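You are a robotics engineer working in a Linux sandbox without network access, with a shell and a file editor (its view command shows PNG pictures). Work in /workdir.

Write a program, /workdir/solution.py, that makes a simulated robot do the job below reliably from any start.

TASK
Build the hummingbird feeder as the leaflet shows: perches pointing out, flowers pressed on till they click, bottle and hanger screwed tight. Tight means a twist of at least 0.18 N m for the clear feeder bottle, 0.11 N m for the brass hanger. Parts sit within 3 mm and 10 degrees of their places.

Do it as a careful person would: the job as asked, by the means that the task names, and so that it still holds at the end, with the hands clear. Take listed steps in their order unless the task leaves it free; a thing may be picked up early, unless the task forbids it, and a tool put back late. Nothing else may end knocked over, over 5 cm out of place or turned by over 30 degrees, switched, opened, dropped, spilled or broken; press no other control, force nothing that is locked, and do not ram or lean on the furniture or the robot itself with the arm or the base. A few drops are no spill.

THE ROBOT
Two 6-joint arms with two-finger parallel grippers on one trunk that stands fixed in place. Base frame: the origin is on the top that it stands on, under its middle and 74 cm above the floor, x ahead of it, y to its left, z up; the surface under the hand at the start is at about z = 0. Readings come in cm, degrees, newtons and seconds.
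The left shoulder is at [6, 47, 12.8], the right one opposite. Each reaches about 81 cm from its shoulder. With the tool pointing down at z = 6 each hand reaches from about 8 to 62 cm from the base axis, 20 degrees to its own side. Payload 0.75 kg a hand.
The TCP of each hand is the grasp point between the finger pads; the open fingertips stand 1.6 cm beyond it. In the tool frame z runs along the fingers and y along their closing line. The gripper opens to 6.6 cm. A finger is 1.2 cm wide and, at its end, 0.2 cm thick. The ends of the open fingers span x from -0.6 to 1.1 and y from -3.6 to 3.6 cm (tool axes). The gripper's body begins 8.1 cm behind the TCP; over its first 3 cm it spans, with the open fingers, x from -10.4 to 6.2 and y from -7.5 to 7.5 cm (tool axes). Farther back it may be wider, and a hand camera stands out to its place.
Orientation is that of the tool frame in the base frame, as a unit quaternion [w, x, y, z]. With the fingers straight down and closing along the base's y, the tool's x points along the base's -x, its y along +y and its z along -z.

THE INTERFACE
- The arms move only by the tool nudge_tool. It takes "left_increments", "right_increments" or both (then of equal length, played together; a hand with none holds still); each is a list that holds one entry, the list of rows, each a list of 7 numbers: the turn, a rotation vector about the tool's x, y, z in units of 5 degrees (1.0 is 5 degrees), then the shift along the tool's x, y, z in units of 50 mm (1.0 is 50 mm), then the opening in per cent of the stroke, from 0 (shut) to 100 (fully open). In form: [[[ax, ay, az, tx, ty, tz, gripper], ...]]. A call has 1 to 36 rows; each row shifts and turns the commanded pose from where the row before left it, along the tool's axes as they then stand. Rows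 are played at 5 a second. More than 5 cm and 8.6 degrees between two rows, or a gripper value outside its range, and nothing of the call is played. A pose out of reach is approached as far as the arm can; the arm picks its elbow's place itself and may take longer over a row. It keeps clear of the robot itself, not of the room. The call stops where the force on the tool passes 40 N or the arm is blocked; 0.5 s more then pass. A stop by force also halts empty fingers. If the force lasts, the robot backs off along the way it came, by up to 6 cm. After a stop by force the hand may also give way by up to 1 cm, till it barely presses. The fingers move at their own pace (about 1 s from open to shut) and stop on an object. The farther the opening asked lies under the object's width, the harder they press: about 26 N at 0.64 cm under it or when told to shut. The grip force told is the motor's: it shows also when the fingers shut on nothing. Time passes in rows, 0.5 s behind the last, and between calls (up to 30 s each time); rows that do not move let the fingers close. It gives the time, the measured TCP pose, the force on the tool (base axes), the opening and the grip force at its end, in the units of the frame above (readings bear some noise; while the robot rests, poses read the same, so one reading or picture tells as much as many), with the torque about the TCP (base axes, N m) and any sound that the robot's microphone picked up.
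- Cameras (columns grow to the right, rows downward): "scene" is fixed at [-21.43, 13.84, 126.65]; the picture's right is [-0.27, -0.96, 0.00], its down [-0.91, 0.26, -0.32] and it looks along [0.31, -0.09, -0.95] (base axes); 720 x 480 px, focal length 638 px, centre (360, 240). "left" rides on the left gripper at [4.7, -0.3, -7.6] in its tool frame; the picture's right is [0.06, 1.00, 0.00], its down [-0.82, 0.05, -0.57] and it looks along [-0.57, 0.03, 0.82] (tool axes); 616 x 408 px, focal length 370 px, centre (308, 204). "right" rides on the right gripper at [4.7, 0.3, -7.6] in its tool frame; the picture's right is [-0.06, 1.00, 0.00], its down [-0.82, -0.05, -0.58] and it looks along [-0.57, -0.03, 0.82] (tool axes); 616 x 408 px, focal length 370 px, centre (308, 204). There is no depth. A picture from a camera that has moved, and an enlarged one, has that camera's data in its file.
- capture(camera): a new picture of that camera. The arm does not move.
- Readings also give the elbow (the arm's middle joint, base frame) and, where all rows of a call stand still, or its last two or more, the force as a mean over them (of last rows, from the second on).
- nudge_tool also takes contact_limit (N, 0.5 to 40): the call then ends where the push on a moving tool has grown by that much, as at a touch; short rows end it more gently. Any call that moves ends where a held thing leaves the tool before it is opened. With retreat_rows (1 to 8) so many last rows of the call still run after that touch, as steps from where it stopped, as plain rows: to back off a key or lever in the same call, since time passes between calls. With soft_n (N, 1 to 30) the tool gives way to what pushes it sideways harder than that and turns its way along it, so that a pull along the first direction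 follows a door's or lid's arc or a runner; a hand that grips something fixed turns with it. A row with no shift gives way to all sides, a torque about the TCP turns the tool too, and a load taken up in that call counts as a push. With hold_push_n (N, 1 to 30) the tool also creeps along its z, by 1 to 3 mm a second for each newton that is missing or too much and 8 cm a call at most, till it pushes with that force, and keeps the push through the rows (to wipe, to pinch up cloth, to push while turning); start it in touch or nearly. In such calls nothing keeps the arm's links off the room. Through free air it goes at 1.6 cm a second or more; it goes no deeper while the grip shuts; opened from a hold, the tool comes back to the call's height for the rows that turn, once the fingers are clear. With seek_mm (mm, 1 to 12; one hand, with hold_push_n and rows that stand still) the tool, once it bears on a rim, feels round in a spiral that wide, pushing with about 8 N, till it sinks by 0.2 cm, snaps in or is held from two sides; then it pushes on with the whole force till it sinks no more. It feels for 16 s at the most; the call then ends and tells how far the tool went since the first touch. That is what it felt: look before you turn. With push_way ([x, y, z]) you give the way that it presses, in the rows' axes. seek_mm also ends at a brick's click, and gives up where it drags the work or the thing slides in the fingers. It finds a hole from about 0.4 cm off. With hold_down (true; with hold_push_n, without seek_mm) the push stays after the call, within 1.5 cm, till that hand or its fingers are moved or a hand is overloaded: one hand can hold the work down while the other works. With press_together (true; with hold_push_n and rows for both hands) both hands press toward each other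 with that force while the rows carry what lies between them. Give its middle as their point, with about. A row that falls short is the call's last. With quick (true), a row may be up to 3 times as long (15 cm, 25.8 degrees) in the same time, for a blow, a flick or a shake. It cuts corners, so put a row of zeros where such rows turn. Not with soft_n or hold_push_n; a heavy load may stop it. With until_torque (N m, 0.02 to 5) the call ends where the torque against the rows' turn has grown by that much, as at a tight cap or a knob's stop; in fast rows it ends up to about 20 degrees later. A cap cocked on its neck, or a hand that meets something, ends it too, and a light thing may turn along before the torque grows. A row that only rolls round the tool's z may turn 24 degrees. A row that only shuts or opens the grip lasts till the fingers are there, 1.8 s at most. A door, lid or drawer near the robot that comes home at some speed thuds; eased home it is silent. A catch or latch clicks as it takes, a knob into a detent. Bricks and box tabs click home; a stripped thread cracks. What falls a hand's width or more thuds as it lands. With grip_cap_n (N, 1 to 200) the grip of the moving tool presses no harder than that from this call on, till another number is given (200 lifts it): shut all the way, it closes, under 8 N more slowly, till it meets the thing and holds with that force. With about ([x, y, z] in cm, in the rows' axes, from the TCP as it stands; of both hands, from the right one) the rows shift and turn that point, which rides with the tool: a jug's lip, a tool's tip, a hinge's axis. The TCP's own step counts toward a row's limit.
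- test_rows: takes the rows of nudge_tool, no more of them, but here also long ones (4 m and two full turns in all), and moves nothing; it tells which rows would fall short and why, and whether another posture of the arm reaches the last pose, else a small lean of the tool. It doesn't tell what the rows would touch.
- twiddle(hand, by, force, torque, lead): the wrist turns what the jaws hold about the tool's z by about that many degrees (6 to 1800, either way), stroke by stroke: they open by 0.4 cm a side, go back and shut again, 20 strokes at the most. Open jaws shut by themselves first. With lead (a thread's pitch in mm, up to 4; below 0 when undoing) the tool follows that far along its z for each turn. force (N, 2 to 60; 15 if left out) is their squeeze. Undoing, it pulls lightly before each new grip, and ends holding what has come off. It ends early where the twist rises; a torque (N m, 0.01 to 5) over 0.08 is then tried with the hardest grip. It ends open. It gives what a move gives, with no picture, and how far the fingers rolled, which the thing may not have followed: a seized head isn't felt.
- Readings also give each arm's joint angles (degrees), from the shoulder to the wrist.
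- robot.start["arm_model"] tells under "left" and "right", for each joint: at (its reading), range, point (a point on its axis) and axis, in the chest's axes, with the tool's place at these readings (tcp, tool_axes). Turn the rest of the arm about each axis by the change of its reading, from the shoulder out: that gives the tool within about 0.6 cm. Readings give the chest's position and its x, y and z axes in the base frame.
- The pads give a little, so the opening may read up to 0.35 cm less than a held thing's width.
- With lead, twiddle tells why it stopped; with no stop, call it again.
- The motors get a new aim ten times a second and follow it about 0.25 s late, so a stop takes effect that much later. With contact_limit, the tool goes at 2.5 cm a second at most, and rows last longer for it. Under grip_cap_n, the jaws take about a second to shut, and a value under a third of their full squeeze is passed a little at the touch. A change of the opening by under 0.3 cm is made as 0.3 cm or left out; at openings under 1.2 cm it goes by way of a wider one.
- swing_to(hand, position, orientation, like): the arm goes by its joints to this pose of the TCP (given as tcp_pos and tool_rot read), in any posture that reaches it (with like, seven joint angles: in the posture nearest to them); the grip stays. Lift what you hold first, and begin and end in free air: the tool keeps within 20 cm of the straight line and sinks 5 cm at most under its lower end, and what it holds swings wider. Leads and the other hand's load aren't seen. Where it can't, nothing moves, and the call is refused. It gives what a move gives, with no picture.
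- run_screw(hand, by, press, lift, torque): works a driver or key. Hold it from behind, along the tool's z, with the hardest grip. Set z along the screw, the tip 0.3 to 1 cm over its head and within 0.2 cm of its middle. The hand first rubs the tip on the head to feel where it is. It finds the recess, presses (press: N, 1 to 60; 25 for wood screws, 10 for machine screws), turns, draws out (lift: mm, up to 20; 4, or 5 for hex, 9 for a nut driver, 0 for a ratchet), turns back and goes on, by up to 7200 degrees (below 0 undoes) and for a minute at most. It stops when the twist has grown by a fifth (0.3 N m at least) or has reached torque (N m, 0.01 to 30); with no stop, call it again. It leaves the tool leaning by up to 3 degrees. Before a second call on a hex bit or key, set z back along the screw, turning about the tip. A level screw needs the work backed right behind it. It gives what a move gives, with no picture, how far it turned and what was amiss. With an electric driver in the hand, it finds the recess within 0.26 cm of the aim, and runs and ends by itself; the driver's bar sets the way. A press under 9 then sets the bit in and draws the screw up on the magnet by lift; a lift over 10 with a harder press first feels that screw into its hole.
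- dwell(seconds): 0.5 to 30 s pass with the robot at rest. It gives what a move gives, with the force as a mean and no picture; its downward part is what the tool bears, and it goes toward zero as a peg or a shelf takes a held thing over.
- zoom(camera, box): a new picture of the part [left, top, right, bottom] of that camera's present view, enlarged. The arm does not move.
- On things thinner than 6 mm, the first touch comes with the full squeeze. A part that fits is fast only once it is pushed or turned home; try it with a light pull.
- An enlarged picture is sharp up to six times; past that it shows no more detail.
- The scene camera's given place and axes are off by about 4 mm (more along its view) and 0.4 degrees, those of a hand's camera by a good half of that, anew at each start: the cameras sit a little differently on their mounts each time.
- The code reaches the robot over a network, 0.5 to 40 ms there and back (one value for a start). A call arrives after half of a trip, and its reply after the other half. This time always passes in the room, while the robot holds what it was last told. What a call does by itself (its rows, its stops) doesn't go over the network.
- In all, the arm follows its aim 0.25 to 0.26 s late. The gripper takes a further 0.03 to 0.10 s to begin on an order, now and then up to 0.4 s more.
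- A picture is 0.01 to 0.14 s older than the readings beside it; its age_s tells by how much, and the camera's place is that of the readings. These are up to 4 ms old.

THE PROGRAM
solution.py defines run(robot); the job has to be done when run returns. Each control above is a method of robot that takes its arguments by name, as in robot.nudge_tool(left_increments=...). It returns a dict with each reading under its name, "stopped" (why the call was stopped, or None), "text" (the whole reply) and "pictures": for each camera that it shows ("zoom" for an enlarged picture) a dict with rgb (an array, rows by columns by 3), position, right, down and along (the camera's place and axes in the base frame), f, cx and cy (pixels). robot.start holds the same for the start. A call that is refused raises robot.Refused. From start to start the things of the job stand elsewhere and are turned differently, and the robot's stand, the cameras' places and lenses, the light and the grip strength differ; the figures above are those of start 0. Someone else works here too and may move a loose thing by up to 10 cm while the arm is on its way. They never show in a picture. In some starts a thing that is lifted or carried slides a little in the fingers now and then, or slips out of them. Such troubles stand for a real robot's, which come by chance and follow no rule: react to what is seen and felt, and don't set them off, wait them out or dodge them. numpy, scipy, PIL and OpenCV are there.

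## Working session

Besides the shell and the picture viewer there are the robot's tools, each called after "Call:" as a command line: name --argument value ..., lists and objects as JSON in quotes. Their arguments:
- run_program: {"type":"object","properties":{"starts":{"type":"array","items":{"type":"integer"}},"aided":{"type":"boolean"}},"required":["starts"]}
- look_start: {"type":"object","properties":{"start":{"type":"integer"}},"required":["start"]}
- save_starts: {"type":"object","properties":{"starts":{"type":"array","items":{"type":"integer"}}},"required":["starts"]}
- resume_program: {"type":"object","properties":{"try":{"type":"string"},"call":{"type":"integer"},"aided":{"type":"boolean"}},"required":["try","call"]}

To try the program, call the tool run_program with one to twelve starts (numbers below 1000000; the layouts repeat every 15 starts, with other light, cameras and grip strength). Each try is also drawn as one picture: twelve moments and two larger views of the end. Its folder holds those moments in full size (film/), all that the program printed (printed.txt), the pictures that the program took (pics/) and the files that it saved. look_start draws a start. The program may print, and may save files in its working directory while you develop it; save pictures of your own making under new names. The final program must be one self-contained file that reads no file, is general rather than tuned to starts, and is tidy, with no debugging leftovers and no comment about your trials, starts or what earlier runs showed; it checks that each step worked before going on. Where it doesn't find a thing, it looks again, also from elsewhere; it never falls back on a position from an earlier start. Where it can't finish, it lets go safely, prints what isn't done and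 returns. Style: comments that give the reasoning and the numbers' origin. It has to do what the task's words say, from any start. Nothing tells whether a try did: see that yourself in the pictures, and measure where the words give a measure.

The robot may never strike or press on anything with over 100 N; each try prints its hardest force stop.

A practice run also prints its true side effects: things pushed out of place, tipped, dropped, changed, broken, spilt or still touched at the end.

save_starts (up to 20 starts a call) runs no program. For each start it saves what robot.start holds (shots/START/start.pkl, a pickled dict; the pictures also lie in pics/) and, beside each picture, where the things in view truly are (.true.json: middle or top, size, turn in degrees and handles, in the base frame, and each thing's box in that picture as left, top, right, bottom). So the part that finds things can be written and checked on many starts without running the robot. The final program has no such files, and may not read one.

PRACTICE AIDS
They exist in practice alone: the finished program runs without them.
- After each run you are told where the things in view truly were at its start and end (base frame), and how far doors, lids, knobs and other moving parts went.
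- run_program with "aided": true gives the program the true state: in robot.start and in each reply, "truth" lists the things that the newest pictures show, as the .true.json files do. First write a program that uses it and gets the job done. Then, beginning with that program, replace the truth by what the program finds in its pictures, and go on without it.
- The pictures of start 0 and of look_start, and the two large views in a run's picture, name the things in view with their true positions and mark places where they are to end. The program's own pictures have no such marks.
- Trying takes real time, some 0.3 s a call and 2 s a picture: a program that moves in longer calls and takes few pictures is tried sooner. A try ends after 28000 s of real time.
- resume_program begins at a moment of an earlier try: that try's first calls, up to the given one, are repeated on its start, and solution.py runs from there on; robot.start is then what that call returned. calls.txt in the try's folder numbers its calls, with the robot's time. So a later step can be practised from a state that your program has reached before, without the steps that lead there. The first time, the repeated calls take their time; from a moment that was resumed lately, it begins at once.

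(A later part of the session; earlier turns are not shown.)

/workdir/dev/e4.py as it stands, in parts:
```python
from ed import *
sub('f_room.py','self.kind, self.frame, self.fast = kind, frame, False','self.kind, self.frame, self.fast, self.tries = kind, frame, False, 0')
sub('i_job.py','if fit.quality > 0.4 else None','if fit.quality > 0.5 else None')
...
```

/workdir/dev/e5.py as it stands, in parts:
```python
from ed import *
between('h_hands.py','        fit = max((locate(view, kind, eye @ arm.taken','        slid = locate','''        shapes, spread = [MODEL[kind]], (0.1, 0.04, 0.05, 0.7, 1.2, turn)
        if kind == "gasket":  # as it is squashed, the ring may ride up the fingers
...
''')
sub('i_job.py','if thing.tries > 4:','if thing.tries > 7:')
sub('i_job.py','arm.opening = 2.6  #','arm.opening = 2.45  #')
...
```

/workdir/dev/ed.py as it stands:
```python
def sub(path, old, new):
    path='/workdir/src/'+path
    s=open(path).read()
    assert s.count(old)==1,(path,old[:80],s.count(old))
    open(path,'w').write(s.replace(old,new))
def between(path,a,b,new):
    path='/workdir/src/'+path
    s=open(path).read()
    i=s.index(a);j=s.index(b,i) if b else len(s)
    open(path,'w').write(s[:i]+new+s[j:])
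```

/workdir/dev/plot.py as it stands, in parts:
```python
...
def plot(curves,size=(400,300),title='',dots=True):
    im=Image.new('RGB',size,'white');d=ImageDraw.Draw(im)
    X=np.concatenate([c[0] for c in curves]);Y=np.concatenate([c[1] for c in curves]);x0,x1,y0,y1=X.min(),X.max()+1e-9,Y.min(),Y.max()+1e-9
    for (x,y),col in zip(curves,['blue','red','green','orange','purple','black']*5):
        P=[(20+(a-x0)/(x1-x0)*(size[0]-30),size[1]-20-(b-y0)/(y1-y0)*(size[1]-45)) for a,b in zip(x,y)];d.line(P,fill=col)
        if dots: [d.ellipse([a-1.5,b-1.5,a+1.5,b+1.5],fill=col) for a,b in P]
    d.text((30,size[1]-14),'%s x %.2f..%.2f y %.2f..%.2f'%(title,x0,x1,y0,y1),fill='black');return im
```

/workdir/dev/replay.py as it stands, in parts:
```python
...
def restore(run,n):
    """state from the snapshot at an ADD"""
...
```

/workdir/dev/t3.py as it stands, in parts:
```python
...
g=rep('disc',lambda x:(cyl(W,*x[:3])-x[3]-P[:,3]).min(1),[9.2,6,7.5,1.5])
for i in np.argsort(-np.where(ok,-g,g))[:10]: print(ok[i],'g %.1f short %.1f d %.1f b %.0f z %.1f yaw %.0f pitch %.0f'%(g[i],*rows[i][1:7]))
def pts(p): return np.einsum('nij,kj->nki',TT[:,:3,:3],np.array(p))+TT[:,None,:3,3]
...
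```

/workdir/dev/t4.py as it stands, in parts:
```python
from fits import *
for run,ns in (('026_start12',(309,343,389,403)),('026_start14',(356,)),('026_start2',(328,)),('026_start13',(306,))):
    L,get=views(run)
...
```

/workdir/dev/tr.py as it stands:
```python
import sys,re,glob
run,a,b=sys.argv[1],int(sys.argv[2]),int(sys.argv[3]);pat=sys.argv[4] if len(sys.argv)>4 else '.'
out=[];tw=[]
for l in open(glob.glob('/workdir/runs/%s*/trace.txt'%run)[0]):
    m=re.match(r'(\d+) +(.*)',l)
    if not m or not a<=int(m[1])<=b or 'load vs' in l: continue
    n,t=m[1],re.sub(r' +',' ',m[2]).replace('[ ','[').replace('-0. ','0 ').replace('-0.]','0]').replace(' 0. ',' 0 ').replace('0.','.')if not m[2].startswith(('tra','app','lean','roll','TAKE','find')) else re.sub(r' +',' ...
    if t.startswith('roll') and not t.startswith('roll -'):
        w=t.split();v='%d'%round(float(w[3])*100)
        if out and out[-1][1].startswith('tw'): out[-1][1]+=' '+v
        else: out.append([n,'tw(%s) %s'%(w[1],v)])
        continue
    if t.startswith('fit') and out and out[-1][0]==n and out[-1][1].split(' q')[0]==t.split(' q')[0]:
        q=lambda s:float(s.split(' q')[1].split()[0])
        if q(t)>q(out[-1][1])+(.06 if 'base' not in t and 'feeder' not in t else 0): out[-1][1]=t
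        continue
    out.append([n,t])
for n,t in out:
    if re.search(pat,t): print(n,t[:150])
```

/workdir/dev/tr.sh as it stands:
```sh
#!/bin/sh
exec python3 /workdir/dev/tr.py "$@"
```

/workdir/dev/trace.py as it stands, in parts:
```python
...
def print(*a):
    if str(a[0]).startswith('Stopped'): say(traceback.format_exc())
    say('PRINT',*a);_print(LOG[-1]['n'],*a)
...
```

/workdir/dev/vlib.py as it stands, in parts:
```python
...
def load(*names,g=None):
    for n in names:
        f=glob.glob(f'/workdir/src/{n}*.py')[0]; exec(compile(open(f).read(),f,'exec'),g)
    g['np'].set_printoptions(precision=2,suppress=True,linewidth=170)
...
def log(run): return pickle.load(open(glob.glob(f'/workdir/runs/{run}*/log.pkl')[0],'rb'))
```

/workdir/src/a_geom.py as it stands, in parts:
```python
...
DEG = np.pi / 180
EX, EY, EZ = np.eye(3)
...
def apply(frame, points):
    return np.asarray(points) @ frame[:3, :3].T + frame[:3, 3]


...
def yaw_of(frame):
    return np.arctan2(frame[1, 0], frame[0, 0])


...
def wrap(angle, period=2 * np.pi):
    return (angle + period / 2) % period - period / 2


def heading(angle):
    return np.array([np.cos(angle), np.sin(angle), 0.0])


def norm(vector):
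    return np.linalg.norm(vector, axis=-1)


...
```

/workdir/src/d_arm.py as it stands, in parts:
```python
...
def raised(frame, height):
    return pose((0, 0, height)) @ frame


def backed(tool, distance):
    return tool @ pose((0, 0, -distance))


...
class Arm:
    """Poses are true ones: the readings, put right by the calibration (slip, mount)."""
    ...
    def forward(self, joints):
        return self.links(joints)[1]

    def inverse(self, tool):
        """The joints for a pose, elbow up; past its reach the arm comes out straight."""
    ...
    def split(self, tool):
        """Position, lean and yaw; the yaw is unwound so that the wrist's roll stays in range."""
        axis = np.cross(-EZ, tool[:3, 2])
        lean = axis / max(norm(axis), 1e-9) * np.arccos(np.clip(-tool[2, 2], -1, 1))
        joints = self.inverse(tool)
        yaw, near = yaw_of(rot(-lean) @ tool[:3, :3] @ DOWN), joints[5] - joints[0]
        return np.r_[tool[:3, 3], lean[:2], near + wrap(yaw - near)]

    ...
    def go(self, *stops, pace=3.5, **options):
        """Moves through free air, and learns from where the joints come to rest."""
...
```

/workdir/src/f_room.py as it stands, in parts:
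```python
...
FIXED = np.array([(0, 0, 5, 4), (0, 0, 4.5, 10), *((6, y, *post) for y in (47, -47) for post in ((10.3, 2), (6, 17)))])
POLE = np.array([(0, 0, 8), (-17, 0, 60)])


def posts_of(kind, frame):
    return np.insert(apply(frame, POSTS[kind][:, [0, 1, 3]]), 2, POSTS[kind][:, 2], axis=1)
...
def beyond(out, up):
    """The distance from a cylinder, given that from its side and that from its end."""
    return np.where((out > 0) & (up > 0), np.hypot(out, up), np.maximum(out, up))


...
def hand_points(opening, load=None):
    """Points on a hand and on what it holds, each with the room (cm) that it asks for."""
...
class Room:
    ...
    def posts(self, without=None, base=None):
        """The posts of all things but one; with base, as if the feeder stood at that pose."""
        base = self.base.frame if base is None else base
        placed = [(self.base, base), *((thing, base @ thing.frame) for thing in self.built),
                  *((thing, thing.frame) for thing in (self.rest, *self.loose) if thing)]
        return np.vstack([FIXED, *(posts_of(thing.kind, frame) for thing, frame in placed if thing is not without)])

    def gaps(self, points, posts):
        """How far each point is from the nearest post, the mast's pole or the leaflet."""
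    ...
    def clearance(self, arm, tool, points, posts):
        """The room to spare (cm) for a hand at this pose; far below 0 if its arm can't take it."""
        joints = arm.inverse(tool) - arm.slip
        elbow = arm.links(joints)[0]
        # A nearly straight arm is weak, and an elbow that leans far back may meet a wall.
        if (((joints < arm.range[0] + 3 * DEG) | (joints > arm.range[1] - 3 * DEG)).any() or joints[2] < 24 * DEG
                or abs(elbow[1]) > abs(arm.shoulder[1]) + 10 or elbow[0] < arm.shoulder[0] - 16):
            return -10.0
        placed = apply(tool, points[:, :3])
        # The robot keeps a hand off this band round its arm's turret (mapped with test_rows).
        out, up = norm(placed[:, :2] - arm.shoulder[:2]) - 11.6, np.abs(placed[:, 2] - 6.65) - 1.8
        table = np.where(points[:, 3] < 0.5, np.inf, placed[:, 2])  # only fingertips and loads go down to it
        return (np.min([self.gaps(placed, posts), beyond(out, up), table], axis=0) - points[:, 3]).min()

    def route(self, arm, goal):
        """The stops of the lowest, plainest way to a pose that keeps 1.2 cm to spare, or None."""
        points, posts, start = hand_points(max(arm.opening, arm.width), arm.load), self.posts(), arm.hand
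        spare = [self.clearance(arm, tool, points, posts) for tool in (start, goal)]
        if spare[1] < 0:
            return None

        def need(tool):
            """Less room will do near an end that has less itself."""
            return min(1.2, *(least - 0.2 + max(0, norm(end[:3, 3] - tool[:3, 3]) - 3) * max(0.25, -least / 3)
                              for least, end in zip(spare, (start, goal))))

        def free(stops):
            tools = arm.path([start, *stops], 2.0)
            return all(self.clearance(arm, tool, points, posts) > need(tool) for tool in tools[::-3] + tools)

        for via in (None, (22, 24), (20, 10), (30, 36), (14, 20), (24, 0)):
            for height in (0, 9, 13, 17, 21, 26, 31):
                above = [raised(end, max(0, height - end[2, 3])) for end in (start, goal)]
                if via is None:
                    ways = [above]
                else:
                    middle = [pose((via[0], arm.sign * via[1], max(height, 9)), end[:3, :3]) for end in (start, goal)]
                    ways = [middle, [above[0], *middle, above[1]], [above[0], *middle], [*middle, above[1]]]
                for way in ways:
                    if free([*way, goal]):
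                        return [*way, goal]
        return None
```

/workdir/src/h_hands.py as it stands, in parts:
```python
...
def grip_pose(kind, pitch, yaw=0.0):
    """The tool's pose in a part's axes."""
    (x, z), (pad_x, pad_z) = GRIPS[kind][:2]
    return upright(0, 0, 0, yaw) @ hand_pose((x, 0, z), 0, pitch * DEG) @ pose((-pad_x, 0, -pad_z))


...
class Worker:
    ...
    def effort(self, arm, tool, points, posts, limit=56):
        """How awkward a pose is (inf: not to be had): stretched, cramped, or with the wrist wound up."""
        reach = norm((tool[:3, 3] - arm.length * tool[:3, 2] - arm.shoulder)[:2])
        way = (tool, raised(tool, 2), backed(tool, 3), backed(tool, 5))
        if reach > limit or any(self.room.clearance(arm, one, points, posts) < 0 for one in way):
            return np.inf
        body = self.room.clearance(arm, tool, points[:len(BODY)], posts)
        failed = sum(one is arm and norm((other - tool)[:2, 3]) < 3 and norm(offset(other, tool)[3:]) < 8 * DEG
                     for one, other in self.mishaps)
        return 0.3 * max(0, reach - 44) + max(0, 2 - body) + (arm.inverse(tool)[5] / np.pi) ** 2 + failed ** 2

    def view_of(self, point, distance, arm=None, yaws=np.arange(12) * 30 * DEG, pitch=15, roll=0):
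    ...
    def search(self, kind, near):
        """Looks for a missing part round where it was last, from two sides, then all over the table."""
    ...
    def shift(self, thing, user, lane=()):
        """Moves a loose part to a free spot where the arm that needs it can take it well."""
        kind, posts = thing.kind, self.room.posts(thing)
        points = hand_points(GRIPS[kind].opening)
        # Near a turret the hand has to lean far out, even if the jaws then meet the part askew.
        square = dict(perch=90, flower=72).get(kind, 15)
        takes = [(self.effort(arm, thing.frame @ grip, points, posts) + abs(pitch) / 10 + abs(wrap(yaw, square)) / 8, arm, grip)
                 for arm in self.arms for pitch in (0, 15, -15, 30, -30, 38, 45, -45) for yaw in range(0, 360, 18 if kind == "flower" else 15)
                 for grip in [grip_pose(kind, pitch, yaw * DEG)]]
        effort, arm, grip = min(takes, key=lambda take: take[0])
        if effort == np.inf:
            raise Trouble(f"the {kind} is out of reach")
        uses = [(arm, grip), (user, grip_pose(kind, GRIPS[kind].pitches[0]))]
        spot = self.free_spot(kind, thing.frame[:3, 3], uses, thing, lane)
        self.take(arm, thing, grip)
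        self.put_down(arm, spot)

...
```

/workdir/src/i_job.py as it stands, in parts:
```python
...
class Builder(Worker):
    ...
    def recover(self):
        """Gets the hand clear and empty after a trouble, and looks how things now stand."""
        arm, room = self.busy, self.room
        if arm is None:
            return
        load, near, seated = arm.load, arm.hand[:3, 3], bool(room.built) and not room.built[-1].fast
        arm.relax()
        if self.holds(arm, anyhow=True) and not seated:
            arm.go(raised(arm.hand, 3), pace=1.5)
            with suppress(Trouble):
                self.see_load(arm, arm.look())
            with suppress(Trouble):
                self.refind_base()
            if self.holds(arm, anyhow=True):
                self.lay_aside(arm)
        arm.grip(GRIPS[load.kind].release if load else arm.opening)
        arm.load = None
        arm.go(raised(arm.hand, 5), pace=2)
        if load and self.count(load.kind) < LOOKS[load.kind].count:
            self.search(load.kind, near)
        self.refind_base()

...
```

```bash
cd /workdir/dev; cat > t2.py <<'E'
from replay import *
import re,collections,types
from scipy.optimize import minimize
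D=pickle.load(open('/workdir/runs/032_start13/t.pkl','rb'))
A=Arm(types.SimpleNamespace(start=log('026_start13')[0]['r']),'left')
print(collections.Counter(re.sub(r'[-\d.]+','#',t.split('\n')[0])[:95] for T,M,t in D).most_common(6))
rows=[]
for T,M,t in D:
    ok='fall short' not in t
    if not ok and not re.search(r'short: row 3 \(row 3: the arm would meet',t): continue
    s=0 if ok else float(re.search(r'short by ([\d.]+)',t)[1])
    v=T[:3,3];b=np.arctan2(v[1],v[0]);m=A.split(T)
    B=T.copy();B[:3,3]+=s*(M-T)[:3,3]/norm((M-T)[:3,3])
    rows.append((T,s,norm(v[:2]),b/DEG,T[2,3],wrap(m[5]-b)/DEG,np.arcsin(T[2,0])/DEG,B))
pickle.dump(rows,open('t2.pkl','wb'));print(len(rows),sum(r[1]>0 for r in rows))
P=hand_points(4.42);R=Room()
def cl(T): 
    W=apply(T,P[:,:3]);g=R.gaps(W,FIXED)-P[:,3];i=g.argmin();return g[i],P[i,:3],W[i]
G=[cl(r[7]) for r in rows];g=np.array([x[0] for x in G]);ok=np.array([r[1]==0 for r in rows])
print('boundary gap pct',np.percentile(g[~ok],[0,5,25,50,75,95,100]),'ok',np.percentile(g[ok],[0,5,25,50]))
for i in np.argsort(-np.where(ok,-9,g))[:25]: print('g %.1f short %.1f d %.1f b %.0f z %.1f yaw %.0f pitch %.0f'%(g[i],*rows[i][1:7]),G[i][1].round(1),G[i][2].round(1))
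E
python3 t2.py
```

```text
[('every row is in reach', 779), ("left hand would fall short: row # (row #: the arm would meet the robot's body; short by # cm an", 671), ('left hand would fall short: row # (row #: joint # at its end (# is at the shoulder); short by #', 30), ("left hand would fall short: row #, # (row #: the arm would meet the robot's body; short by # cm", 12), ('left hand would fall short: row #, # (row #: joint # at its end (# is at the shoulder); short b', 3), ("left hand would fall short: row #, # (row #: the arm can't take that pose from this posture; sh", 3)]
1449 670
boundary gap pct [-4.08 -2.67 -1.81 -1.14 -0.46  0.5   1.53] ok [-3.53 -1.54 -0.16  1.6 ]
g 1.5 short 1.6 d 8.4 b 108 z 1.2 yaw 63 pitch 45 [ 1.6  3.4 -1.4] [-3.2  6.1  3.7]
g 1.3 short 0.6 d 8.2 b 106 z 6.0 yaw -128 pitch -45 [ 0.3 -2.5  1.6] [-2.4  5.8  4.8]
g 1.3 short 2.1 d 7.3 b 73 z 3.0 yaw 118 pitch -45 [-0.8  3.  -0.2] [2.9 5.9 4.2]
g 1.2 short 2.7 d 7.2 b 79 z 1.2 yaw 107 pitch -45 [-1.2  3.4 -1.4] [2.4 6.2 3.7]
g 1.2 short 1.9 d 7.6 b 120 z 1.2 yaw 46 pitch 30 [ 1.6  3.4 -1.4] [-4.5  4.8  3.6]
g 1.2 short 2.8 d 7.0 b 90 z 1.2 yaw 58 pitch 30 [ 1.6  3.4 -1.4] [-0.9  6.5  3.9]
g 1.1 short 4.3 d 5.4 b 35 z 1.2 yaw -62 pitch 45 [ 1.6 -3.4 -1.4] [5.7 3.  4.3]
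g 1.1 short 2.5 d 7.1 b 51 z 1.2 yaw 68 pitch 45 [ 1.6  3.4 -1.4] [2.9 5.8 3.9]
g 1.1 short 3.9 d 5.8 b 26 z 1.2 yaw -115 pitch -30 [-2.4 -4.4 -4.4] [3.7 5.  7.1]
g 1.0 short 1.7 d 7.6 b -4 z 1.2 yaw -113 pitch -45 [-1.2 -3.4 -1.4] [6.2 1.6 3.5]
g 1.0 short 2.2 d 7.1 b 9 z 3.0 yaw 65 pitch 45 [1.  2.7 0.8] [6.  1.6 3.7]
g 1.0 short 0.9 d 8.8 b 69 z 1.2 yaw 62 pitch 30 [ 2.7  7.5 -8.1] [-3.3  5.4  9.8]
g 0.9 short 0.8 d 7.5 b 4 z 6.0 yaw -130 pitch -45 [-0.1 -2.5  1.6] [5.5 1.2 5.1]
g 0.9 short 3.5 d 7.1 b 127 z 1.2 yaw -120 pitch -30 [-2.7 -7.5 -8.1] [-6.2  1.2 10.4]
g 0.9 short 3.4 d 5.8 b 11 z 3.0 yaw 49 pitch 45 [0.8 2.5 1.6] [5.6 2.4 3.3]
g 0.9 short 2.6 d 7.1 b 36 z 1.2 yaw -115 pitch -30 [-2.7 -7.5 -8.1] [-0.2  6.2 10.2]
g 0.8 short 4.0 d 6.0 b 103 z 3.0 yaw 92 pitch -45 [-2.4  4.4 -4.4] [1.  5.9 8.7]
g 0.8 short 1.5 d 6.8 b -3 z 6.0 yaw -123 pitch -45 [-0.1 -2.5  1.6] [5.4 0.6 5.3]
g 0.8 short 4.0 d 5.4 b 11 z 1.2 yaw -48 pitch 30 [ 1.6 -3.4 -1.4] [6.2 0.5 4.1]
g 0.7 short 1.5 d 7.2 b 84 z 3.0 yaw 128 pitch -30 [-0.8  3.  -0.2] [2.1 5.7 3.9]
g 0.7 short 2.2 d 6.9 b -7 z 3.0 yaw -47 pitch 30 [ 1.3 -3.  -0.2] [ 5.8 -1.3  4.3]
g 0.7 short 1.3 d 7.3 b 66 z 1.2 yaw 132 pitch -30 [-1.2  3.4 -1.4] [4.1 4.5 3.3]
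g 0.7 short 3.8 d 6.1 b -5 z 1.2 yaw 72 pitch 30 [ 2.7  7.5 -8.1] [ 3.3  5.  10.5]
g 0.7 short 3.6 d 5.9 b 35 z 3.0 yaw -111 pitch -30 [-2.4 -4.4 -4.4] [3.  4.9 8.8]
g 0.7 short 1.6 d 7.5 b 74 z 1.2 yaw -55 pitch 30 [ 1.6 -3.4 -1.4] [3.1 5.2 3.6]
```

```bash
cd /workdir/dev; cat > t3.py <<'E'
from replay import *
from scipy.optimize import minimize
rows=pickle.load(open('t2.pkl','rb'));ok=np.array([r[1]==0 for r in rows])
P=hand_points(4.42);nb=len(BODY)
TT=np.array([r[7] for r in rows])
W=np.array([apply(T,P[:,:3]) for T in TT])
def cyl(W,R,z1,cx=0): return beyond(np.hypot(W[...,0]-cx,W[...,1])-R,W[...,2]-z1)
def pole(W,x0,sl,r):
    a=np.array([sl,0,1]);a/=norm(a);return norm(np.cross(W-(x0,0,8),a))-r
def rep(name,gap,x0):
    def f(x):
        g=gap(x);return np.log1p((g[~ok]/.3)**2).sum()+np.log1p((np.minimum(g[ok],0)/.3)**2).sum()
    r=minimize(f,x0,method='Powell');g=gap(r.x);print(name,r.x.round(2),'%.0f'%r.fun,np.percentile(g[~ok],[0,5,25,50,75,95,100]).round(2),np.percentile(g[ok],[0,1,5]).round(2));return g,r.x
room=np.r_[np.ones(nb),np.zeros(len(P)-nb)]
def g1(x): return (np.min([cyl(W,x[0],x[1])-x[2],cyl(W,x[3],x[4])-x[2],pole(W,*x[5:8])],0)-x[8]*room).min(1)
g,x=rep('own',g1,[5,4,1,4,10,0,-.33,3,.5])
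def who(i,x):
    c=np.array([cyl(W[i],x[0],x[1])-x[2],cyl(W[i],x[3],x[4])-x[2],pole(W[i],*x[5:8])])-x[8]*room;k,j=np.unravel_index(c.argmin(),c.shape);return k,P[j,:3].round(1),W[i,j].round(1)
for i in np.argsort(-np.where(ok,-9,g))[:10]: print('g %.1f short %.1f d %.1f b %.0f z %.1f yaw %.0f pitch %.0f'%(g[i],*rows[i][1:7]),*who(i,x))
print()
for i in np.argsort(g)[:10]: print(ok[i],'g %.1f short %.1f d %.1f b %.0f z %.1f yaw %.0f pitch %.0f'%(g[i],*rows[i][1:7]),*who(i,x))
import collections
print(collections.Counter((who(i,x)[0],who(i,x)[1][2]<-7) for i in np.flatnonzero(~ok)))
E
python3 t3.py
```

```text
own [ 7.34  5.78 -0.72  4.41 11.44  0.26 -0.29  2.39 -0.95] 860 [-2.61 -1.   -0.24  0.08  0.35  0.98  1.85] [-2.58 -1.63 -0.7 ]
g 1.9 short 6.4 d 7.8 b 105 z 1.2 yaw 173 pitch 0 2 [-10.4  -1.  -13.5] [-2.   3.3 16.3]
g 1.8 short 1.4 d 12.2 b 90 z 1.2 yaw 176 pitch 0 2 [-10.4  -1.  -13.5] [-1.6  3.3 15. ]
g 1.8 short 8.2 d 5.9 b 104 z 3.0 yaw 158 pitch 0 2 [-10.4   1.  -12. ] [-2.4  3.2 17. ]
g 1.8 short 5.7 d 8.5 b 107 z 1.2 yaw 171 pitch 0 2 [-10.4  -1.  -15. ] [-2.5  3.2 17.6]
g 1.6 short 5.5 d 8.1 b 92 z 3.0 yaw 166 pitch 0 2 [-10.4   1.  -10.5] [-1.   3.  14.8]
g 1.6 short 5.3 d 9.0 b 113 z 1.2 yaw 159 pitch 0 2 [-10.4   1.  -15. ] [-2.9  3.  17.5]
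g 1.6 short 7.4 d 6.8 b 111 z 1.2 yaw 169 pitch 0 2 [-10.4  -1.  -15. ] [-2.6  3.1 18. ]
g 1.5 short 2.9 d 12.7 b 87 z 3.0 yaw 178 pitch 10 2 [-10.4  -1.  -15. ] [-1.1  2.8 16.7]
g 1.5 short 8.6 d 6.2 b 66 z 3.0 yaw 172 pitch 10 2 [-10.4   1.  -12. ] [ 0.   2.4 15.1]
g 1.5 short 2.1 d 11.9 b 111 z 1.2 yaw 172 pitch 0 2 [-10.4  -1.  -15. ] [-3.2  2.8 16.7]

False g -2.6 short 0.6 d 6.1 b 51 z 1.2 yaw -33 pitch 45 0 [ 0.8 -2.5  1.6] [3.3 2.3 0.8]
True g -2.6 short 0.0 d 5.3 b 19 z 1.2 yaw 167 pitch -45 0 [-0.1  2.2  1.6] [ 4.  -0.6  0.2]
True g -2.5 short 0.0 d 5.5 b 113 z 1.2 yaw 165 pitch -45 0 [-0.1  2.2  1.6] [0.2 4.1 0.2]
True g -2.4 short 0.0 d 6.6 b 87 z 1.2 yaw -26 pitch 45 0 [ 0.8 -2.5  1.6] [1.6 3.9 0.6]
False g -2.3 short 0.5 d 6.3 b 74 z 1.2 yaw 30 pitch 45 0 [0.8 2.5 1.6] [-0.1  4.3  0.7]
False g -2.2 short 1.8 d 5.4 b 42 z 1.2 yaw -34 pitch 45 0 [ 0.8 -2.5  1.6] [3.8 2.2 1.1]
True g -2.2 short 0.0 d 6.2 b 122 z 1.2 yaw -18 pitch 30 0 [ 0.8 -2.2  1.6] [-0.7  4.3  0.2]
True g -2.2 short 0.0 d 6.3 b 22 z 1.2 yaw 15 pitch 45 0 [0.8 2.2 1.6] [3.2 3.1 0.6]
False g -2.2 short 0.5 d 5.1 b 75 z 1.2 yaw 163 pitch -30 0 [-0.1  2.2  1.6] [ 2.8  3.5 -0. ]
False g -1.9 short 0.5 d 5.7 b 38 z 3.0 yaw -12 pitch 20 0 [ 0.8 -2.2  1.6] [4.6 1.3 1.9]
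Counter({(np.int64(0), np.False_): 381, (np.int64(2), np.True_): 173, (np.int64(1), np.True_): 101, (np.int64(0), np.True_): 12, (np.int64(1), np.False_): 3})
```

```bash
cd /workdir/dev; cat > t4.py <<'E'
from replay import *
import matplotlib;matplotlib.use('Agg');import matplotlib.pyplot as plt
rows=pickle.load(open('t2.pkl','rb'))
fig,ax=plt.subplots(2,4,figsize=(16,8))
for a,p in zip(ax.ravel(),(-45,-30,-15,0,10,20,30,45)):
    for r in rows:
        if abs(r[6]-p)<1 and r[4]<2:
            B=r[7];a.plot(r[5],norm(B[:2,3]),'r.' if r[1] else 'g+')
    a.set_title(str(p));a.grid();a.set_ylim(5,15)
plt.tight_layout();plt.savefig('m1.png',dpi=75)
E
python3 t4.py 2>&1 | tail -2
```

```text
    ^^^^^^^^^^^^^^^^^
ModuleNotFoundError: No module named 'matplotlib'
```

```bash
cd /workdir/dev; cat > t4.py <<'E'
from replay import *
rows=pickle.load(open('t2.pkl','rb'))
ims=[]
for p in (-45,-30,-15,0,10,20,30,45):
    im=np.full((330,360,3),255,np.uint8)
    for d in range(5,16): cv2.line(im,(0,int(330-(d-5)*30)),(360,int(330-(d-5)*30)),(220,220,220));cv2.putText(im,str(d),(0,int(330-(d-5)*30)),0,.35,(0,0,0))
    for y in (90,180,270): cv2.line(im,(y,0),(y,330),(220,220,220))
    for r in rows:
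        if abs(r[6]-p)<1 and r[4]<2:
            B=r[7];cv2.circle(im,(int(r[5]+180),int(330-(norm(B[:2,3])-5)*30)),2,(0,0,255) if r[1] else (0,190,0),-1)
    cv2.putText(im,str(p),(170,15),0,.5,(0,0,0));cv2.rectangle(im,(0,0),(359,329),(0,0,0));ims.append(im)
cv2.imwrite('m1.png',np.vstack([np.hstack(ims[:4]),np.hstack(ims[4:])]))
E
python3 t4.py 2>&1 | tail -2
```

```text
(no output)
```

View /workdir/dev/m1.png

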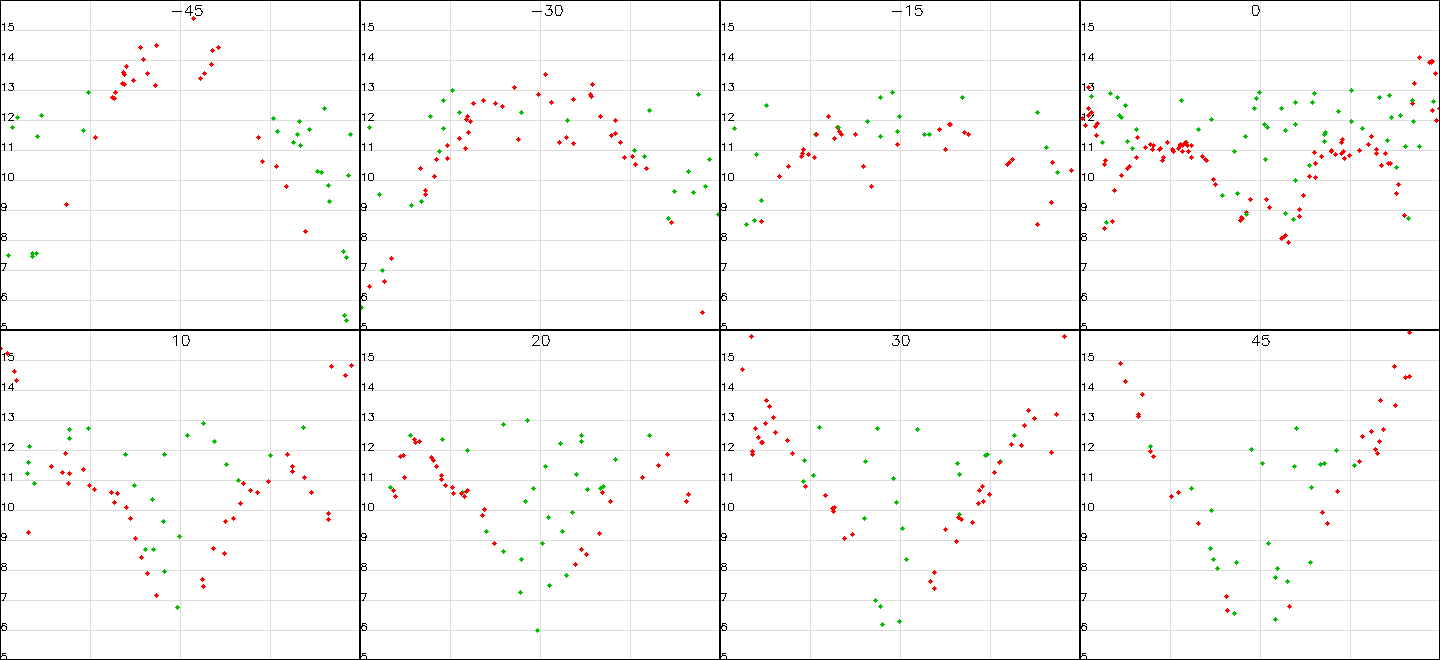

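```bash
cd /workdir/dev; cat > t3.py <<'E'
from replay import *
from scipy.optimize import minimize
rows=pickle.load(open('t2.pkl','rb'));ok=np.array([r[1]==0 for r in rows])
P=hand_points(4.42);nb=len(BODY)
TT=np.array([r[7] for r in rows])
W=np.array([apply(T,P[:,:3]) for T in TT])
def band(W,R,z0,z1,cx=0): return beyond(np.hypot(W[...,0]-cx,W[...,1])-R,np.maximum(W[...,2]-z1,z0-W[...,2]))
def pole(W,x0,sl,r):
    a=np.array([sl,0,1]);a/=norm(a);return norm(np.cross(W-(x0,0,8),a))-r
def rep(name,gap,x0):
    def f(x):
        g=gap(x);return np.r_[g[~ok],np.minimum(g[ok],0),.01*(x-x0)]
    r=least_squares(f,x0,loss='soft_l1',f_scale=.3,diff_step=1e-3,max_nfev=60);g=gap(r.x);print(name,r.x.round(2),'%.0f'%r.cost,np.percentile(g[~ok],[0,5,25,50,75,95,100]).round(2),np.percentile(g[ok],[0,1,5]).round(2));return g,r.x
def pts(p): return np.einsum('nij,kj->nki',TT[:,:3,:3],np.array(p))+TT[:,None,:3,3]
def body(W,x): return np.min([band(W,x[0],x[1],x[2]),band(W,x[3],x[4],x[5]),pole(W,*x[6:9])],0)
def g1(x): return (body(W,x)-P[:,3]).min(1)
g,x=rep('bands',g1,np.array([6,3.5,5,4,5,10,0.1,-.33,3]))
def g2(x):
    S=x[9:].reshape(-1,4);S=np.vstack([S,S*(1,-1,1,1)]);return (body(pts(S[:,:3]),x)-S[:,3]).min(1)
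g,x=rep('spheres',g2,np.array([5,-1,4,3,5,10,0.1,-.33,2.3, .3,2.4,.5,1, 0.1,3,-2,1.5, 0.1,4,-5,2, 0.1,6,-9,2.5,0.1,2,-9,3, 4,1,-8,2.5,-8,1,-13,3,0.1,.1,-16,3.5]))
print(x[9:].reshape(-1,4).round(1))
E
python3 t3.py
```

```text
bands [13.42  5.91  4.51 16.92 11.22  9.63  3.86 -0.49 -0.41] 19 [-0.44 -0.18 -0.08 -0.02  0.12  0.69  2.18] [-0.48 -0.25 -0.08]
spheres [  4.5   -1.     4.61   2.42   5.     9.3    0.36  -0.34   1.26   0.15   3.89   0.46   1.53  -0.02   3.55  -3.32   3.22   2.25   5.54  -4.82   1.43  -0.34   5.65  -9.06
   3.29   0.1    2.    -9.     3.     5.38  -0.39  -8.73   1.58  -9.5    0.81 -11.64   2.74   0.09   0.85 -19.32   3.  ] 18 [-0.9  -0.38 -0.14  0.02  0.16  0.42  2.05] [-0.95 -0.44 -0.07]
[[  0.1   3.9   0.5   1.5]
 [ -0.    3.5  -3.3   3.2]
 [  2.2   5.5  -4.8   1.4]
 [ -0.3   5.6  -9.1   3.3]
 [  0.1   2.   -9.    3. ]
 [  5.4  -0.4  -8.7   1.6]
 [ -9.5   0.8 -11.6   2.7]
 [  0.1   0.8 -19.3   3. ]]
```

```bash
cd /workdir/dev; cat > t3.py <<'E'
from replay import *
import re
rows=pickle.load(open('t2.pkl','rb'));ok=[r[1]==0 for r in rows];TT=[r[7] for r in rows];Wd=[4.42]*len(rows);n1=len(rows)
for T,t in pickle.load(open('/workdir/runs/027_start13/t.pkl','rb')):
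    o='fall short' not in t
    if not o and not re.search(r'short: row 3 \(row 3: the arm would meet',t): continue
    s=0 if o else float(re.search(r'short by ([\d.]+)',t)[1]);v=T[:3,3]-(6,47,0);d=14*heading(np.arctan2(v[1],v[0]))+3*EZ
    B=T.copy();B[:3,3]+=s*d/norm(d);TT.append(B);ok.append(o);Wd.append(3.96)
TT=np.array(TT);ok=np.array(ok);Wd=np.array(Wd);tur=np.arange(len(ok))>=n1
def cyl(W,R,z1,c=(0,0)): return beyond(norm(W[...,:2]-c)-R,W[...,2]-z1)
def pole(W,x0,sl,r):
    a=np.array([sl,0,1]);a/=norm(a);return norm(np.cross(W-(x0,0,8),a))-r
def rep(name,gap,x0):
    def f(x):
        g=gap(x);return np.r_[g[~ok],np.minimum(g[ok],0),.05*(x-x0)]
    r=least_squares(f,x0,loss='soft_l1',f_scale=.3,diff_step=1e-3,max_nfev=80);g=gap(r.x);print(name,r.x.round(2),'%.0f'%r.cost)
    for m in (~tur,tur): print('  ',np.percentile(g[~ok&m],[0,5,25,50,75,95,99,100]).round(2),np.percentile(g[ok&m],[0,1,5]).round(2))
    return g,r.x
def body(W,x): return np.min([cyl(W,x[0],x[1]),cyl(W,x[2],x[3]),pole(W,0,-.327,x[4]),cyl(W,x[5],x[6],(6,47)),cyl(W,x[7],x[8],(6,47))],0)
def g2(x):
    S=x[9:].reshape(-1,4)[None].repeat(len(TT),0);S[:,:NF,1]+=Wd[:,None]/2;S=np.concatenate([S,S*(1,-1,1,1)],1)
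    W=np.einsum('nij,nkj->nki',TT[:,:3,:3],S[...,:3])+TT[:,None,:3,3]
    return (body(W,x)-S[...,3]).min(1)
NF=2
g,x=rep('spheres',g2,np.array([5,4,3,10,2.3,10,2,6,17,  .3,.5,0,1.5, 0.1,1.3,-3.3,2.5, 0.1,5.6,-9,2.5,0.1,2,-9,2.5, 5,.5,-8.7,1.6,-9,1,-12,2.5]))
print(x[9:].reshape(-1,4).round(1))
for i in np.argsort(-np.where(ok,-g,g))[:10]: print(ok[i],'%.1f'%g[i],TT[i][:3,3].round(1),TT[i][:3,0].round(1),TT[i][:3,2].round(1))
E
python3 t3.py
```

```text
spheres [  5.56   5.74   3.8    9.18   2.6   11.76   8.4    6.54  11.14   0.16   1.45  -1.58   1.36  -0.07   1.4   -5.07   2.46  -0.3    5.04  -8.74   2.47   0.1    2.    -9.
   2.5    4.03   0.    -8.6    1.76  -9.21   0.35 -11.12   1.9 ] 82
   [-1.07 -0.49 -0.2   0.02  0.23  0.71  2.39  4.61] [-0.86 -0.5  -0.1 ]
   [-1.25 -0.76 -0.27  0.03  0.35  0.96  1.4   2.05] [-1.18 -1.06 -0.65]
[[  0.2   1.4  -1.6   1.4]
 [ -0.1   1.4  -5.1   2.5]
 [ -0.3   5.   -8.7   2.5]
 [  0.1   2.   -9.    2.5]
 [  4.    0.   -8.6   1.8]
 [ -9.2   0.3 -11.1   1.9]]
False 4.6 [-3.9 17.7 14. ] [-0.1 -0.7 -0.7] [ 0.1  0.7 -0.7]
False 4.1 [-8.3 14.2 13.7] [-0.1 -0.9 -0.5] [ 0.1  0.5 -0.9]
False 3.5 [-2.4 15.9 13.6] [-0.4 -0.6 -0.7] [ 0.4  0.6 -0.7]
False 3.1 [-5.4 14.2  3.8] [-0.1 -0.9 -0.5] [ 0.   0.5 -0.9]
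False 3.1 [ 1.6 16.1  5.6] [-0.4 -0.6 -0.7] [ 0.4  0.6 -0.7]
False 2.6 [-8.8 13.6 13.3] [ 0.2 -0.8 -0.5] [-0.1  0.5 -0.9]
False 2.5 [ 8.   8.9 20.6] [-0.6 -0.3 -0.7] [ 0.6  0.3 -0.7]
False 2.3 [ 8.6 10.3 13.2] [-0.6 -0.4 -0.7] [ 0.6  0.4 -0.7]
False 2.1 [-0.9 32.7  8. ] [-0.6 -0.7  0.3] [-0.2 -0.3 -0.9]
False 2.0 [ 3.2 30.6  7.8] [-0.3 -0.9  0.3] [-0.1 -0.3 -0.9]
```

```bash
cd /workdir/dev; cat > t5.py <<'E'
from replay import *
from scipy.optimize import minimize
rows=pickle.load(open('t2.pkl','rb'));ok=np.array([r[1]==0 for r in rows])
P=hand_points(4.42);nb=len(BODY)
TT=np.array([r[7] for r in rows])
W=np.array([apply(T,P[:,:3]) for T in TT])
R=Room();g0=np.array([(R.gaps(w,FIXED)-P[:,3]).min() for w in W])
def cyl(W,R,z1,c=(0,0)): return beyond(norm(W[...,:2]-c)-R,W[...,2]-z1)
def pts(p): return np.einsum('nij,kj->nki',TT[:,:3,:3],np.array(p))+TT[:,None,:3,3]
# extra hand points: the robot's fat fingers
import itertools
for y,z,r in [(1.4,-1.6,1.4),(1.4,-5,2.5),(1.4,-3,2),(1.4,-2,2)]:
  for R1,top in [(5,4),(5.5,4),(5.5,5.7),(6,4)]:
    g=np.minimum(g0,cyl(pts([(0,2.21+y,z),(0,-2.21-y,z)]),R1,top).min(1)-r)
    print(y,z,r,R1,top,np.percentile(g[~ok],[5,50,90,95,99,100]).round(1),(g[ok]>0).sum())
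for R1,top,R2,top2 in [(5,4,4.5,10),(6,4,4.5,10),(6,5.5,4.5,10),(6.5,5.5,4.5,11),(6.3,5.7,5,11),(5.7,10,5,11)]:
    g=np.minimum(g0,(np.minimum(cyl(W,R1,top),cyl(W,R2,top2))-P[:,3]).min(1));print(R1,top,R2,top2,np.percentile(g[~ok],[5,50,90,95,99,100]).round(1),(g[ok]>0).sum())
E
python3 t5.py
```

```text
1.4 -1.6 1.4 5 4 [-2.7 -1.1  0.1  0.5  0.9  1.3] 570
1.4 -1.6 1.4 5.5 4 [-2.7 -1.1  0.   0.3  0.7  1.3] 569
1.4 -1.6 1.4 5.5 5.7 [-2.7 -1.1 -0.1  0.2  0.7  0.9] 569
1.4 -1.6 1.4 6 4 [-2.7 -1.1 -0.2  0.   0.5  1.3] 557
1.4 -5 2.5 5 4 [-2.7 -1.1  0.1  0.5  1.1  1.5] 570
1.4 -5 2.5 5.5 4 [-2.7 -1.1  0.1  0.5  1.1  1.5] 570
1.4 -5 2.5 5.5 5.7 [-2.7 -1.1  0.1  0.5  1.   1.5] 570
1.4 -5 2.5 6 4 [-2.7 -1.1  0.1  0.5  1.   1.3] 570
1.4 -3 2 5 4 [-2.7 -1.1  0.1  0.5  0.9  1.3] 570
1.4 -3 2 5.5 4 [-2.7 -1.1  0.   0.3  0.8  1.3] 570
1.4 -3 2 5.5 5.7 [-2.7 -1.1 -0.1  0.2  0.7  1.3] 567
1.4 -3 2 6 4 [-2.7 -1.1 -0.1  0.2  0.6  1.3] 565
1.4 -2 2 5 4 [-2.7 -1.1  0.   0.3  0.7  1.3] 569
1.4 -2 2 5.5 4 [-2.7 -1.1 -0.1  0.1  0.5  1.3] 563
1.4 -2 2 5.5 5.7 [-2.7 -1.1 -0.2 -0.   0.4  0.9] 561
1.4 -2 2 6 4 [-2.7 -1.1 -0.3 -0.1  0.5  1.3] 549
5 4 4.5 10 [-2.7 -1.1  0.1  0.5  1.1  1.5] 570
6 4 4.5 10 [-2.7 -1.2 -0.1  0.2  0.5  0.8] 550
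6 5.5 4.5 10 [-2.7 -1.2 -0.2 -0.   0.2  0.5] 539
6.5 5.5 4.5 11 [-2.8 -1.6 -0.4 -0.3 -0.   0.2] 506
6.3 5.7 5 11 [-3.1 -1.7 -0.5 -0.3  0.   0.2] 486
5.7 10 5 11 [-3.3 -1.8 -0.5 -0.2  0.2  0.8] 481
```

```bash
cd /workdir/dev; python3 - <<'E'
from ed import *
sub('f_room.py','''POLE = np.array([(0, 0, 8), (-17, 0, 60)])
''','''POLE = np.array([(0, 0, 8), (-17, 0, 60)])
# The robot won't let a hand into these bands round them (x, y, radius, middle, half height; mapped with test_rows).
BARRED = np.array([(0, 0, 6.2, 2.5, 3), (0, 0, 4.5, 8, 2.5), (6, 47, 11.6, 6.65, 1.8), (6, -47, 11.6, 6.65, 1.8)])
''')
between('f_room.py','''        placed = apply(tool, points[:, :3])
''','''    def route''','''        placed, told = (apply(frame, points[:, :3]) for frame in (tool, arm.forward(joints)))
        barred = beyond(norm(told[:, None, :2] - BARRED[:, :2]) - BARRED[:, 2], np.abs(told[:, 2:] - BARRED[:, 3]) - BARRED[:, 4])
        barred[points[:, 3] == 0] = np.inf  # the robot knows nothing of a load
        table = np.where(points[:, 3] < 0.5, np.inf, placed[:, 2])  # only fingertips and loads go down to it
        return (np.min([self.gaps(placed, posts), barred.min(1), table], axis=0) - points[:, 3]).min()

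''')
E
cat > t6.py <<'E'
from replay import *
B=restore('031_start6',265);R=B.room;A=B.arms[0];t=[t for t in R.loose if t.kind=='flower'][0];P=hand_points(4.4);posts=R.posts(t)
print(A.slip/DEG,t.frame[:2,3],yaw_of(t.frame)/DEG)
for p in (0,10,15,20,30,38,45,-30,-45):
    o=[]
    for y in range(0,360,18):
        T=t.frame@grip_pose('flower',p,y*DEG);e=B.effort(A,T,P,posts)
        if e<np.inf: o.append('%d(%d):%.1f/%.1f'%(y,wrap(A.split(T)[5]-np.arctan2(T[1,3],T[0,3]))/DEG,e,R.clearance(A,T,P,posts)))
    print(p,*o)
E
python3 t6.py
```

```text
[-0.18  0.07  0.3   0.53  0.15  3.1 ] [-1.51  7.62] -1.1786126325816848
0
10
15
20 90(-11):2.6/0.1 108(5):2.2/0.3 126(21):2.2/0.1
30 90(-11):1.1/0.1 108(5):0.6/0.7 126(21):0.8/0.0
38 90(-11):0.2/0.1 108(5):0.2/0.7
45 90(-11):0.9/0.1 108(5):1.0/0.8
-30
-45 288(-174):0.5/0.5
```

```bash
cd /workdir/dev; python3 - <<'E'
from ed import *
sub('h_hands.py','''        return 0.3 * max(0, reach - 44) + max(0, 2 - body) + (arm.inverse(tool)[5] / np.pi) ** 2 + failed ** 2
''','''        return (0.3 * max(0, reach - 44) + max(0, 2 - body) + (arm.inverse(tool)[5] / np.pi) ** 2
                + (0, 1.5, 5, np.inf)[min(failed, 3)])
''')
sub('h_hands.py','dict(perch=90, flower=72)','dict(perch=90, flower=36)')
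sub('h_hands.py','Near a turret the hand','Near the mast or a turret the hand')
sub('i_job.py','''        arm.go(raised(arm.hand, 5), pace=2)
        if load and''','''        arm.go(backed(arm.hand, 5), pace=2)
        if load and''')
E
cd ..; dev/tr.sh 031_start5 44 66 | cut -c1-200; echo; dev/tr.sh 031_start5 168 184| cut -c1-200
```

```text
44 travel right p[19.5 4.6 12.5] e[1.6 1.7 2.5] F[-1.9 -6.7 0.3] w6.59 yaw 208
45 fit base q.95 [1.1 -1.7 .6 -.2 .3 2. ]
45 calib [1.5 1.8 1.8 2. 2.1 2.1 2.2 2.7 2. 2. 1.4 1.8 1.2 .9] [17.74 5.39] [array([-.5, -.2, 0 , 1.8, -.8, -1.6]), array([-.9, 0 , .5, 1.8, -1.4, -2.6])
45 find perch (20.9 40.6) (15.7 32.2) (27.6 23.8) (19.7 22.3) (35.7 22.5)
45 find flower (10.6 22.0) (3.1 27.0) (2.6 20.4) (5.0 35.3) (-0.8 12.5) (18.3 -19.0)
45 find gasket (3.3 -17.2 up)
45 fit rest q.93 [.9 -1. -.2 0 0 3.4]
45 find bottle (19.6 -11.4)
45 find cup (20.9 -30.3)
45 find hanger (10.8 22.1)
45 ADD perch cpu 31
45 TAKE perch left [27.62 23.78] pitch 10
46 travel right p[30. -46.8 30.3] e[-0.5 2.1 2.5] F[-5.4 0. -7.2] w6.59 yaw 0
47 travel left p[28.1 22.5 7.4] e[1.4 0.2 2. ] F[-4.8 6.4 0.4] w3.60 yaw -76
48 fit perch q.85 [-.2 .2 .3 0 0 -.2]
50 approach x1 p[27.7 23.4 2.3] e[-0.6 0.7 0. ] F[1. -1. 4.6] w3.60
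51 grip 0 w .0 25.3
51 PRINT Trouble: the fingers missed the perch.
51 RECOVER
53 grip 2.8 w 2.8 .2
54 SEARCH perch [27.62 23.39 2.22]
55 travel left p[29.7 23.8 25.4] e[1.2 1.4 -1.3] F[-7.8 5.1 -5.3] w6.59 yaw -0
56 find perch (35.7 22.6) (20.8 40.6) (21.7 30.6)
57 travel left p[17.6 5.6 23.6] e[-0.4 -1.5 -0.1] F[-4. 10.6 -5.7] w6.59 yaw 0
58 fit base q.95 [.8 -.5 -.6 0 0 0 ]
58 ADD perch cpu 34
58 TAKE perch left [21.68 30.64] pitch 10
59 travel left p[22.1 29.3 7.6] e[0.5 -0.2 3.7] F[4.7 -6.6 0.3] w3.60 yaw -77
60 fit perch q.87 [-.6 0 .3 0 0 -.2]
62 approach x1 p[21.8 30.3 2.2] e[-0.3 1. -1. ] F[0.9 -0.7 4.8] w3.60
63 grip 0 w 1.49 32.7
65 fit perch q.79 [.1 -.1 .3 .1 -.7 .2]
66 travel left p[22.7 11.3 6.6] e[-0.3 -0.5 -2.1] F[-4.9 7.7 -0.1] w1.49 yaw 50

169 approach x4 p[11.8 11. 4.6] e[-0.8 0.4 -0. ] F[0.6 -1.8 3.8] w1.47
170 fit perch q.88 [.4 0 .1 -.2 -.7 -.1]
170 fit base q.92 [0 .3 .2 0 . 0 ]
170 miss .07
171 lean 0 p[11.9 10.8 4.2] e[-0.2 -2. 3.8] F[-0.4 -1.6 5.1] w1.47
172 lean 4 p[11.8 11.1 3.6] e[-1. 1.5 -2.6] F[0.57 -0.95 3.89] w1.47
173 lean 4 p[11.8 11.1 3. ] e[-1.5 0.7 0.3] F[-0.4 -1.3 10.5] w1.47
175 grip 2.8 w 2.78 .1
177 fit base q.55 [-1.3 -1.3 .1 0 0 -.8]
177 PRINT Trouble: the base is no longer where it was.
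177 RECOVER
179 grip 2.8 w 2.78 .1
181 travel left p[17.5 5.1 23.3] e[0.2 -0.8 -2.6] F[-1.8 9.9 -5.1] w6.58 yaw -210
182 fit base q.88 [-1.4 -.1 .3 0 0 . ]
182 ADD perch cpu 44
183 travel left p[11.2 11.6 8. ] e[-0.2 0.6 -0.2] F[0.1 -1.1 4. ] w2.78 yaw -224
184 fit base q.98 [-.9 .7 .1 0 0 . ]
184 fit perch q.84 [.6 .5 -3.1 -.3 1. -.2]
```

```bash
cd /workdir; dev/tr.sh 031_start4 196 232 | cut -c1-200; echo; dev/tr.sh 031_start4 405 420| cut -c1-200; echo; dev/tr.sh 031_start4 650 668| cut -c1-200
```

```text
197 grip 3.8 w 3.76 .1
199 fit base q.94 [-1.2 .7 .6 0 0 -.9]
199 fit flower q.97 [-.3 .1 .2 -.1 -.2 .8]
199 ADD flower cpu 46
199 TAKE flower left [7.46 19.89] pitch 0
200 travel left p[7.4 19.6 7.5] e[-0. 0.5 2.7] F[1.1 -8. -1.5] w4.36 yaw -91
201 fit flower q.98 [.7 .5 -.1 0 0 1.6]
203 approach x1 p[7.5 19.4 2.1] e[0.1 -0.2 -1. ] F[0.2 -1. 3.8] w4.36
204 grip 0 w 2.28 32.7
206 fit flower q.65 [.8 -.5 1.2 .2 -2.6 .1]
207 travel left p[13.1 8.8 7.6] e[-1.4 1.7 -1.1] F[-1.3 8.8 -1.1] w2.28 yaw -208
208 fit flower q.61 [.1 0 0 -.1 .1 -.3]
208 fit base q.98 [-.2 .1 -.1 0 0 -.1]
208 miss .14
209 approach x1 p[13.1 8.6 5.4] e[-0.4 -0.1 0. ] F[-0.2 -0.2 4.7] w2.28
210 fit flower q.66 [-.2 -.1 .5 -.2 .1 0 ]
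210 fit base q.99 [-.1 -.1 .2 0 . 0 ]
210 miss .07
211 lean 0 p[13.1 8.6 4.5] e[-1. 0.2 -0.6] F[1. -0.9 4.7] w2.28
212 lean 4 p[13.1 8.6 4.2] e[-0.9 -0.4 0.8] F[0.46 -0.75 9.08] w2.28
213 lean 10 p[13.1 8.6 4.2] e[-0.9 -0.4 0.4] F[0.4 -1.01 12.07] w2.28
214 lean 15 p[13.1 8.6 4.2] e[-0.8 -0.4 0.3] F[0.89 -3.33 17.69] w2.28
215 lean 20 p[13.1 8.6 4.2] e[-0.8 -0.1 0.2] F[1.13 -3.62 20.2 ] w2.24
215 PRINT Trouble: the flower did not click.
215 RECOVER
217 grip 3.8 w 3.76 .0
219 travel left p[16.2 5.3 23.3] e[-2.1 0.9 -0.1] F[-1. 9.5 -4.8] w6.57 yaw -210
220 fit base q.96 [.1 .4 .2 0 0 .2]
220 ADD flower cpu 49
221 travel left p[13.9 8.2 9.5] e[1.9 0.4 0.9] F[-0.3 0.9 2.9] w3.76 yaw -64
222 fit base q.89 [.3 -.6 0 -.1 .1 .2]
222 fit flower q1.00 [-.1 .1 1.3 -.1 -.2 -4.4]
224 approach x1 p[13.7 8. 4.5] e[0.1 -0.9 -0.1] F[0. 0.2 4.4] w3.76
225 grip 0 w 2.41 33.1
226 lean 4 p[13.7 8. 4.5] e[-0.6 -1.1 0.8] F[-0.07 -0.5 11.21] w2.41
227 lean 10 p[13.7 8. 4.5] e[-0.7 -1.1 0.7] F[-0.21 1.07 15.46] w2.41
228 !! None heard: snap
228 lean 15 p[13.6 8. 4.4] e[-0.9 -0.8 -0.2] F[0.2 0.73 17.51] w2.41
230 grip 3.8 w 3.83 .1
232 fit base q.89 [-.8 -.2 0 -.1 .1 .5]
232 fit flower q.98 [. .3 .2 0 0 .2]
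232 ADD flower cpu 51
232 TAKE flower left [6.34 25.3 ] pitch 0

405 tw(20) 5 5 2 6 4 5
412 grip 6.6 w 6.53 .1
414 fit feeder0 q.59 [-1.8 -1. -.4 0 0 .4]
414 PRINT Trouble: the base is no longer where it was.
414 RECOVER
416 grip 6.6 w 6.53 .1
418 travel right p[18.4 -0.5 23.1] e[-0.3 -1. 0.5] F[2.6 13.6 3.9] w6.53 yaw -90
419 fit feeder0 q.68 [-1.7 -1.1 -.3 .1 0 .3]
419 ADD bottle cpu 73

650 lean 6 p[17.9 -0.1 17.8] e[0.3 -0.8 -1. ] F[-2.72 -10.68 4.25] w2.28
651 tw(20) 4 8 6 18
656 grip 4.0 w 4.03 .0
658 fit feeder1 q.68 [0 0 -.5 0 0 0 ]
658 fit hanger q.49 [.1 .1 1.1 -.4 -.1 32.4]
658 PRINT Trouble: the hanger is not seen on its seat.
658 RECOVER
660 grip 4.0 w 4.03 .0
662 travel right p[18.3 -1.4 23. ] e[0.6 -0.6 -0.1] F[5.5 15.3 4.8] w6.60 yaw -30
663 fit feeder1 q.73 [.3 -.3 -.8 0 0 -.2]
663 ADD hanger cpu 137
664 travel right p[18.3 -0.9 22.7] e[1. -0.1 -1.1] F[-3.9 -13.3 -5.2] w3.99 yaw 174
665 fit feeder1 q.73 [-.7 0 -.3 -.1 -.1 .4]
665 fit hanger q.80 [-.1 .3 .2 -.3 -.2 31.5]
667 approach x1 p[18.1 -0.7 17.9] e[-0.3 0.7 0.3] F[0.1 1.4 3.8] w3.99
668 grip 0 w 2.31 33.0
```

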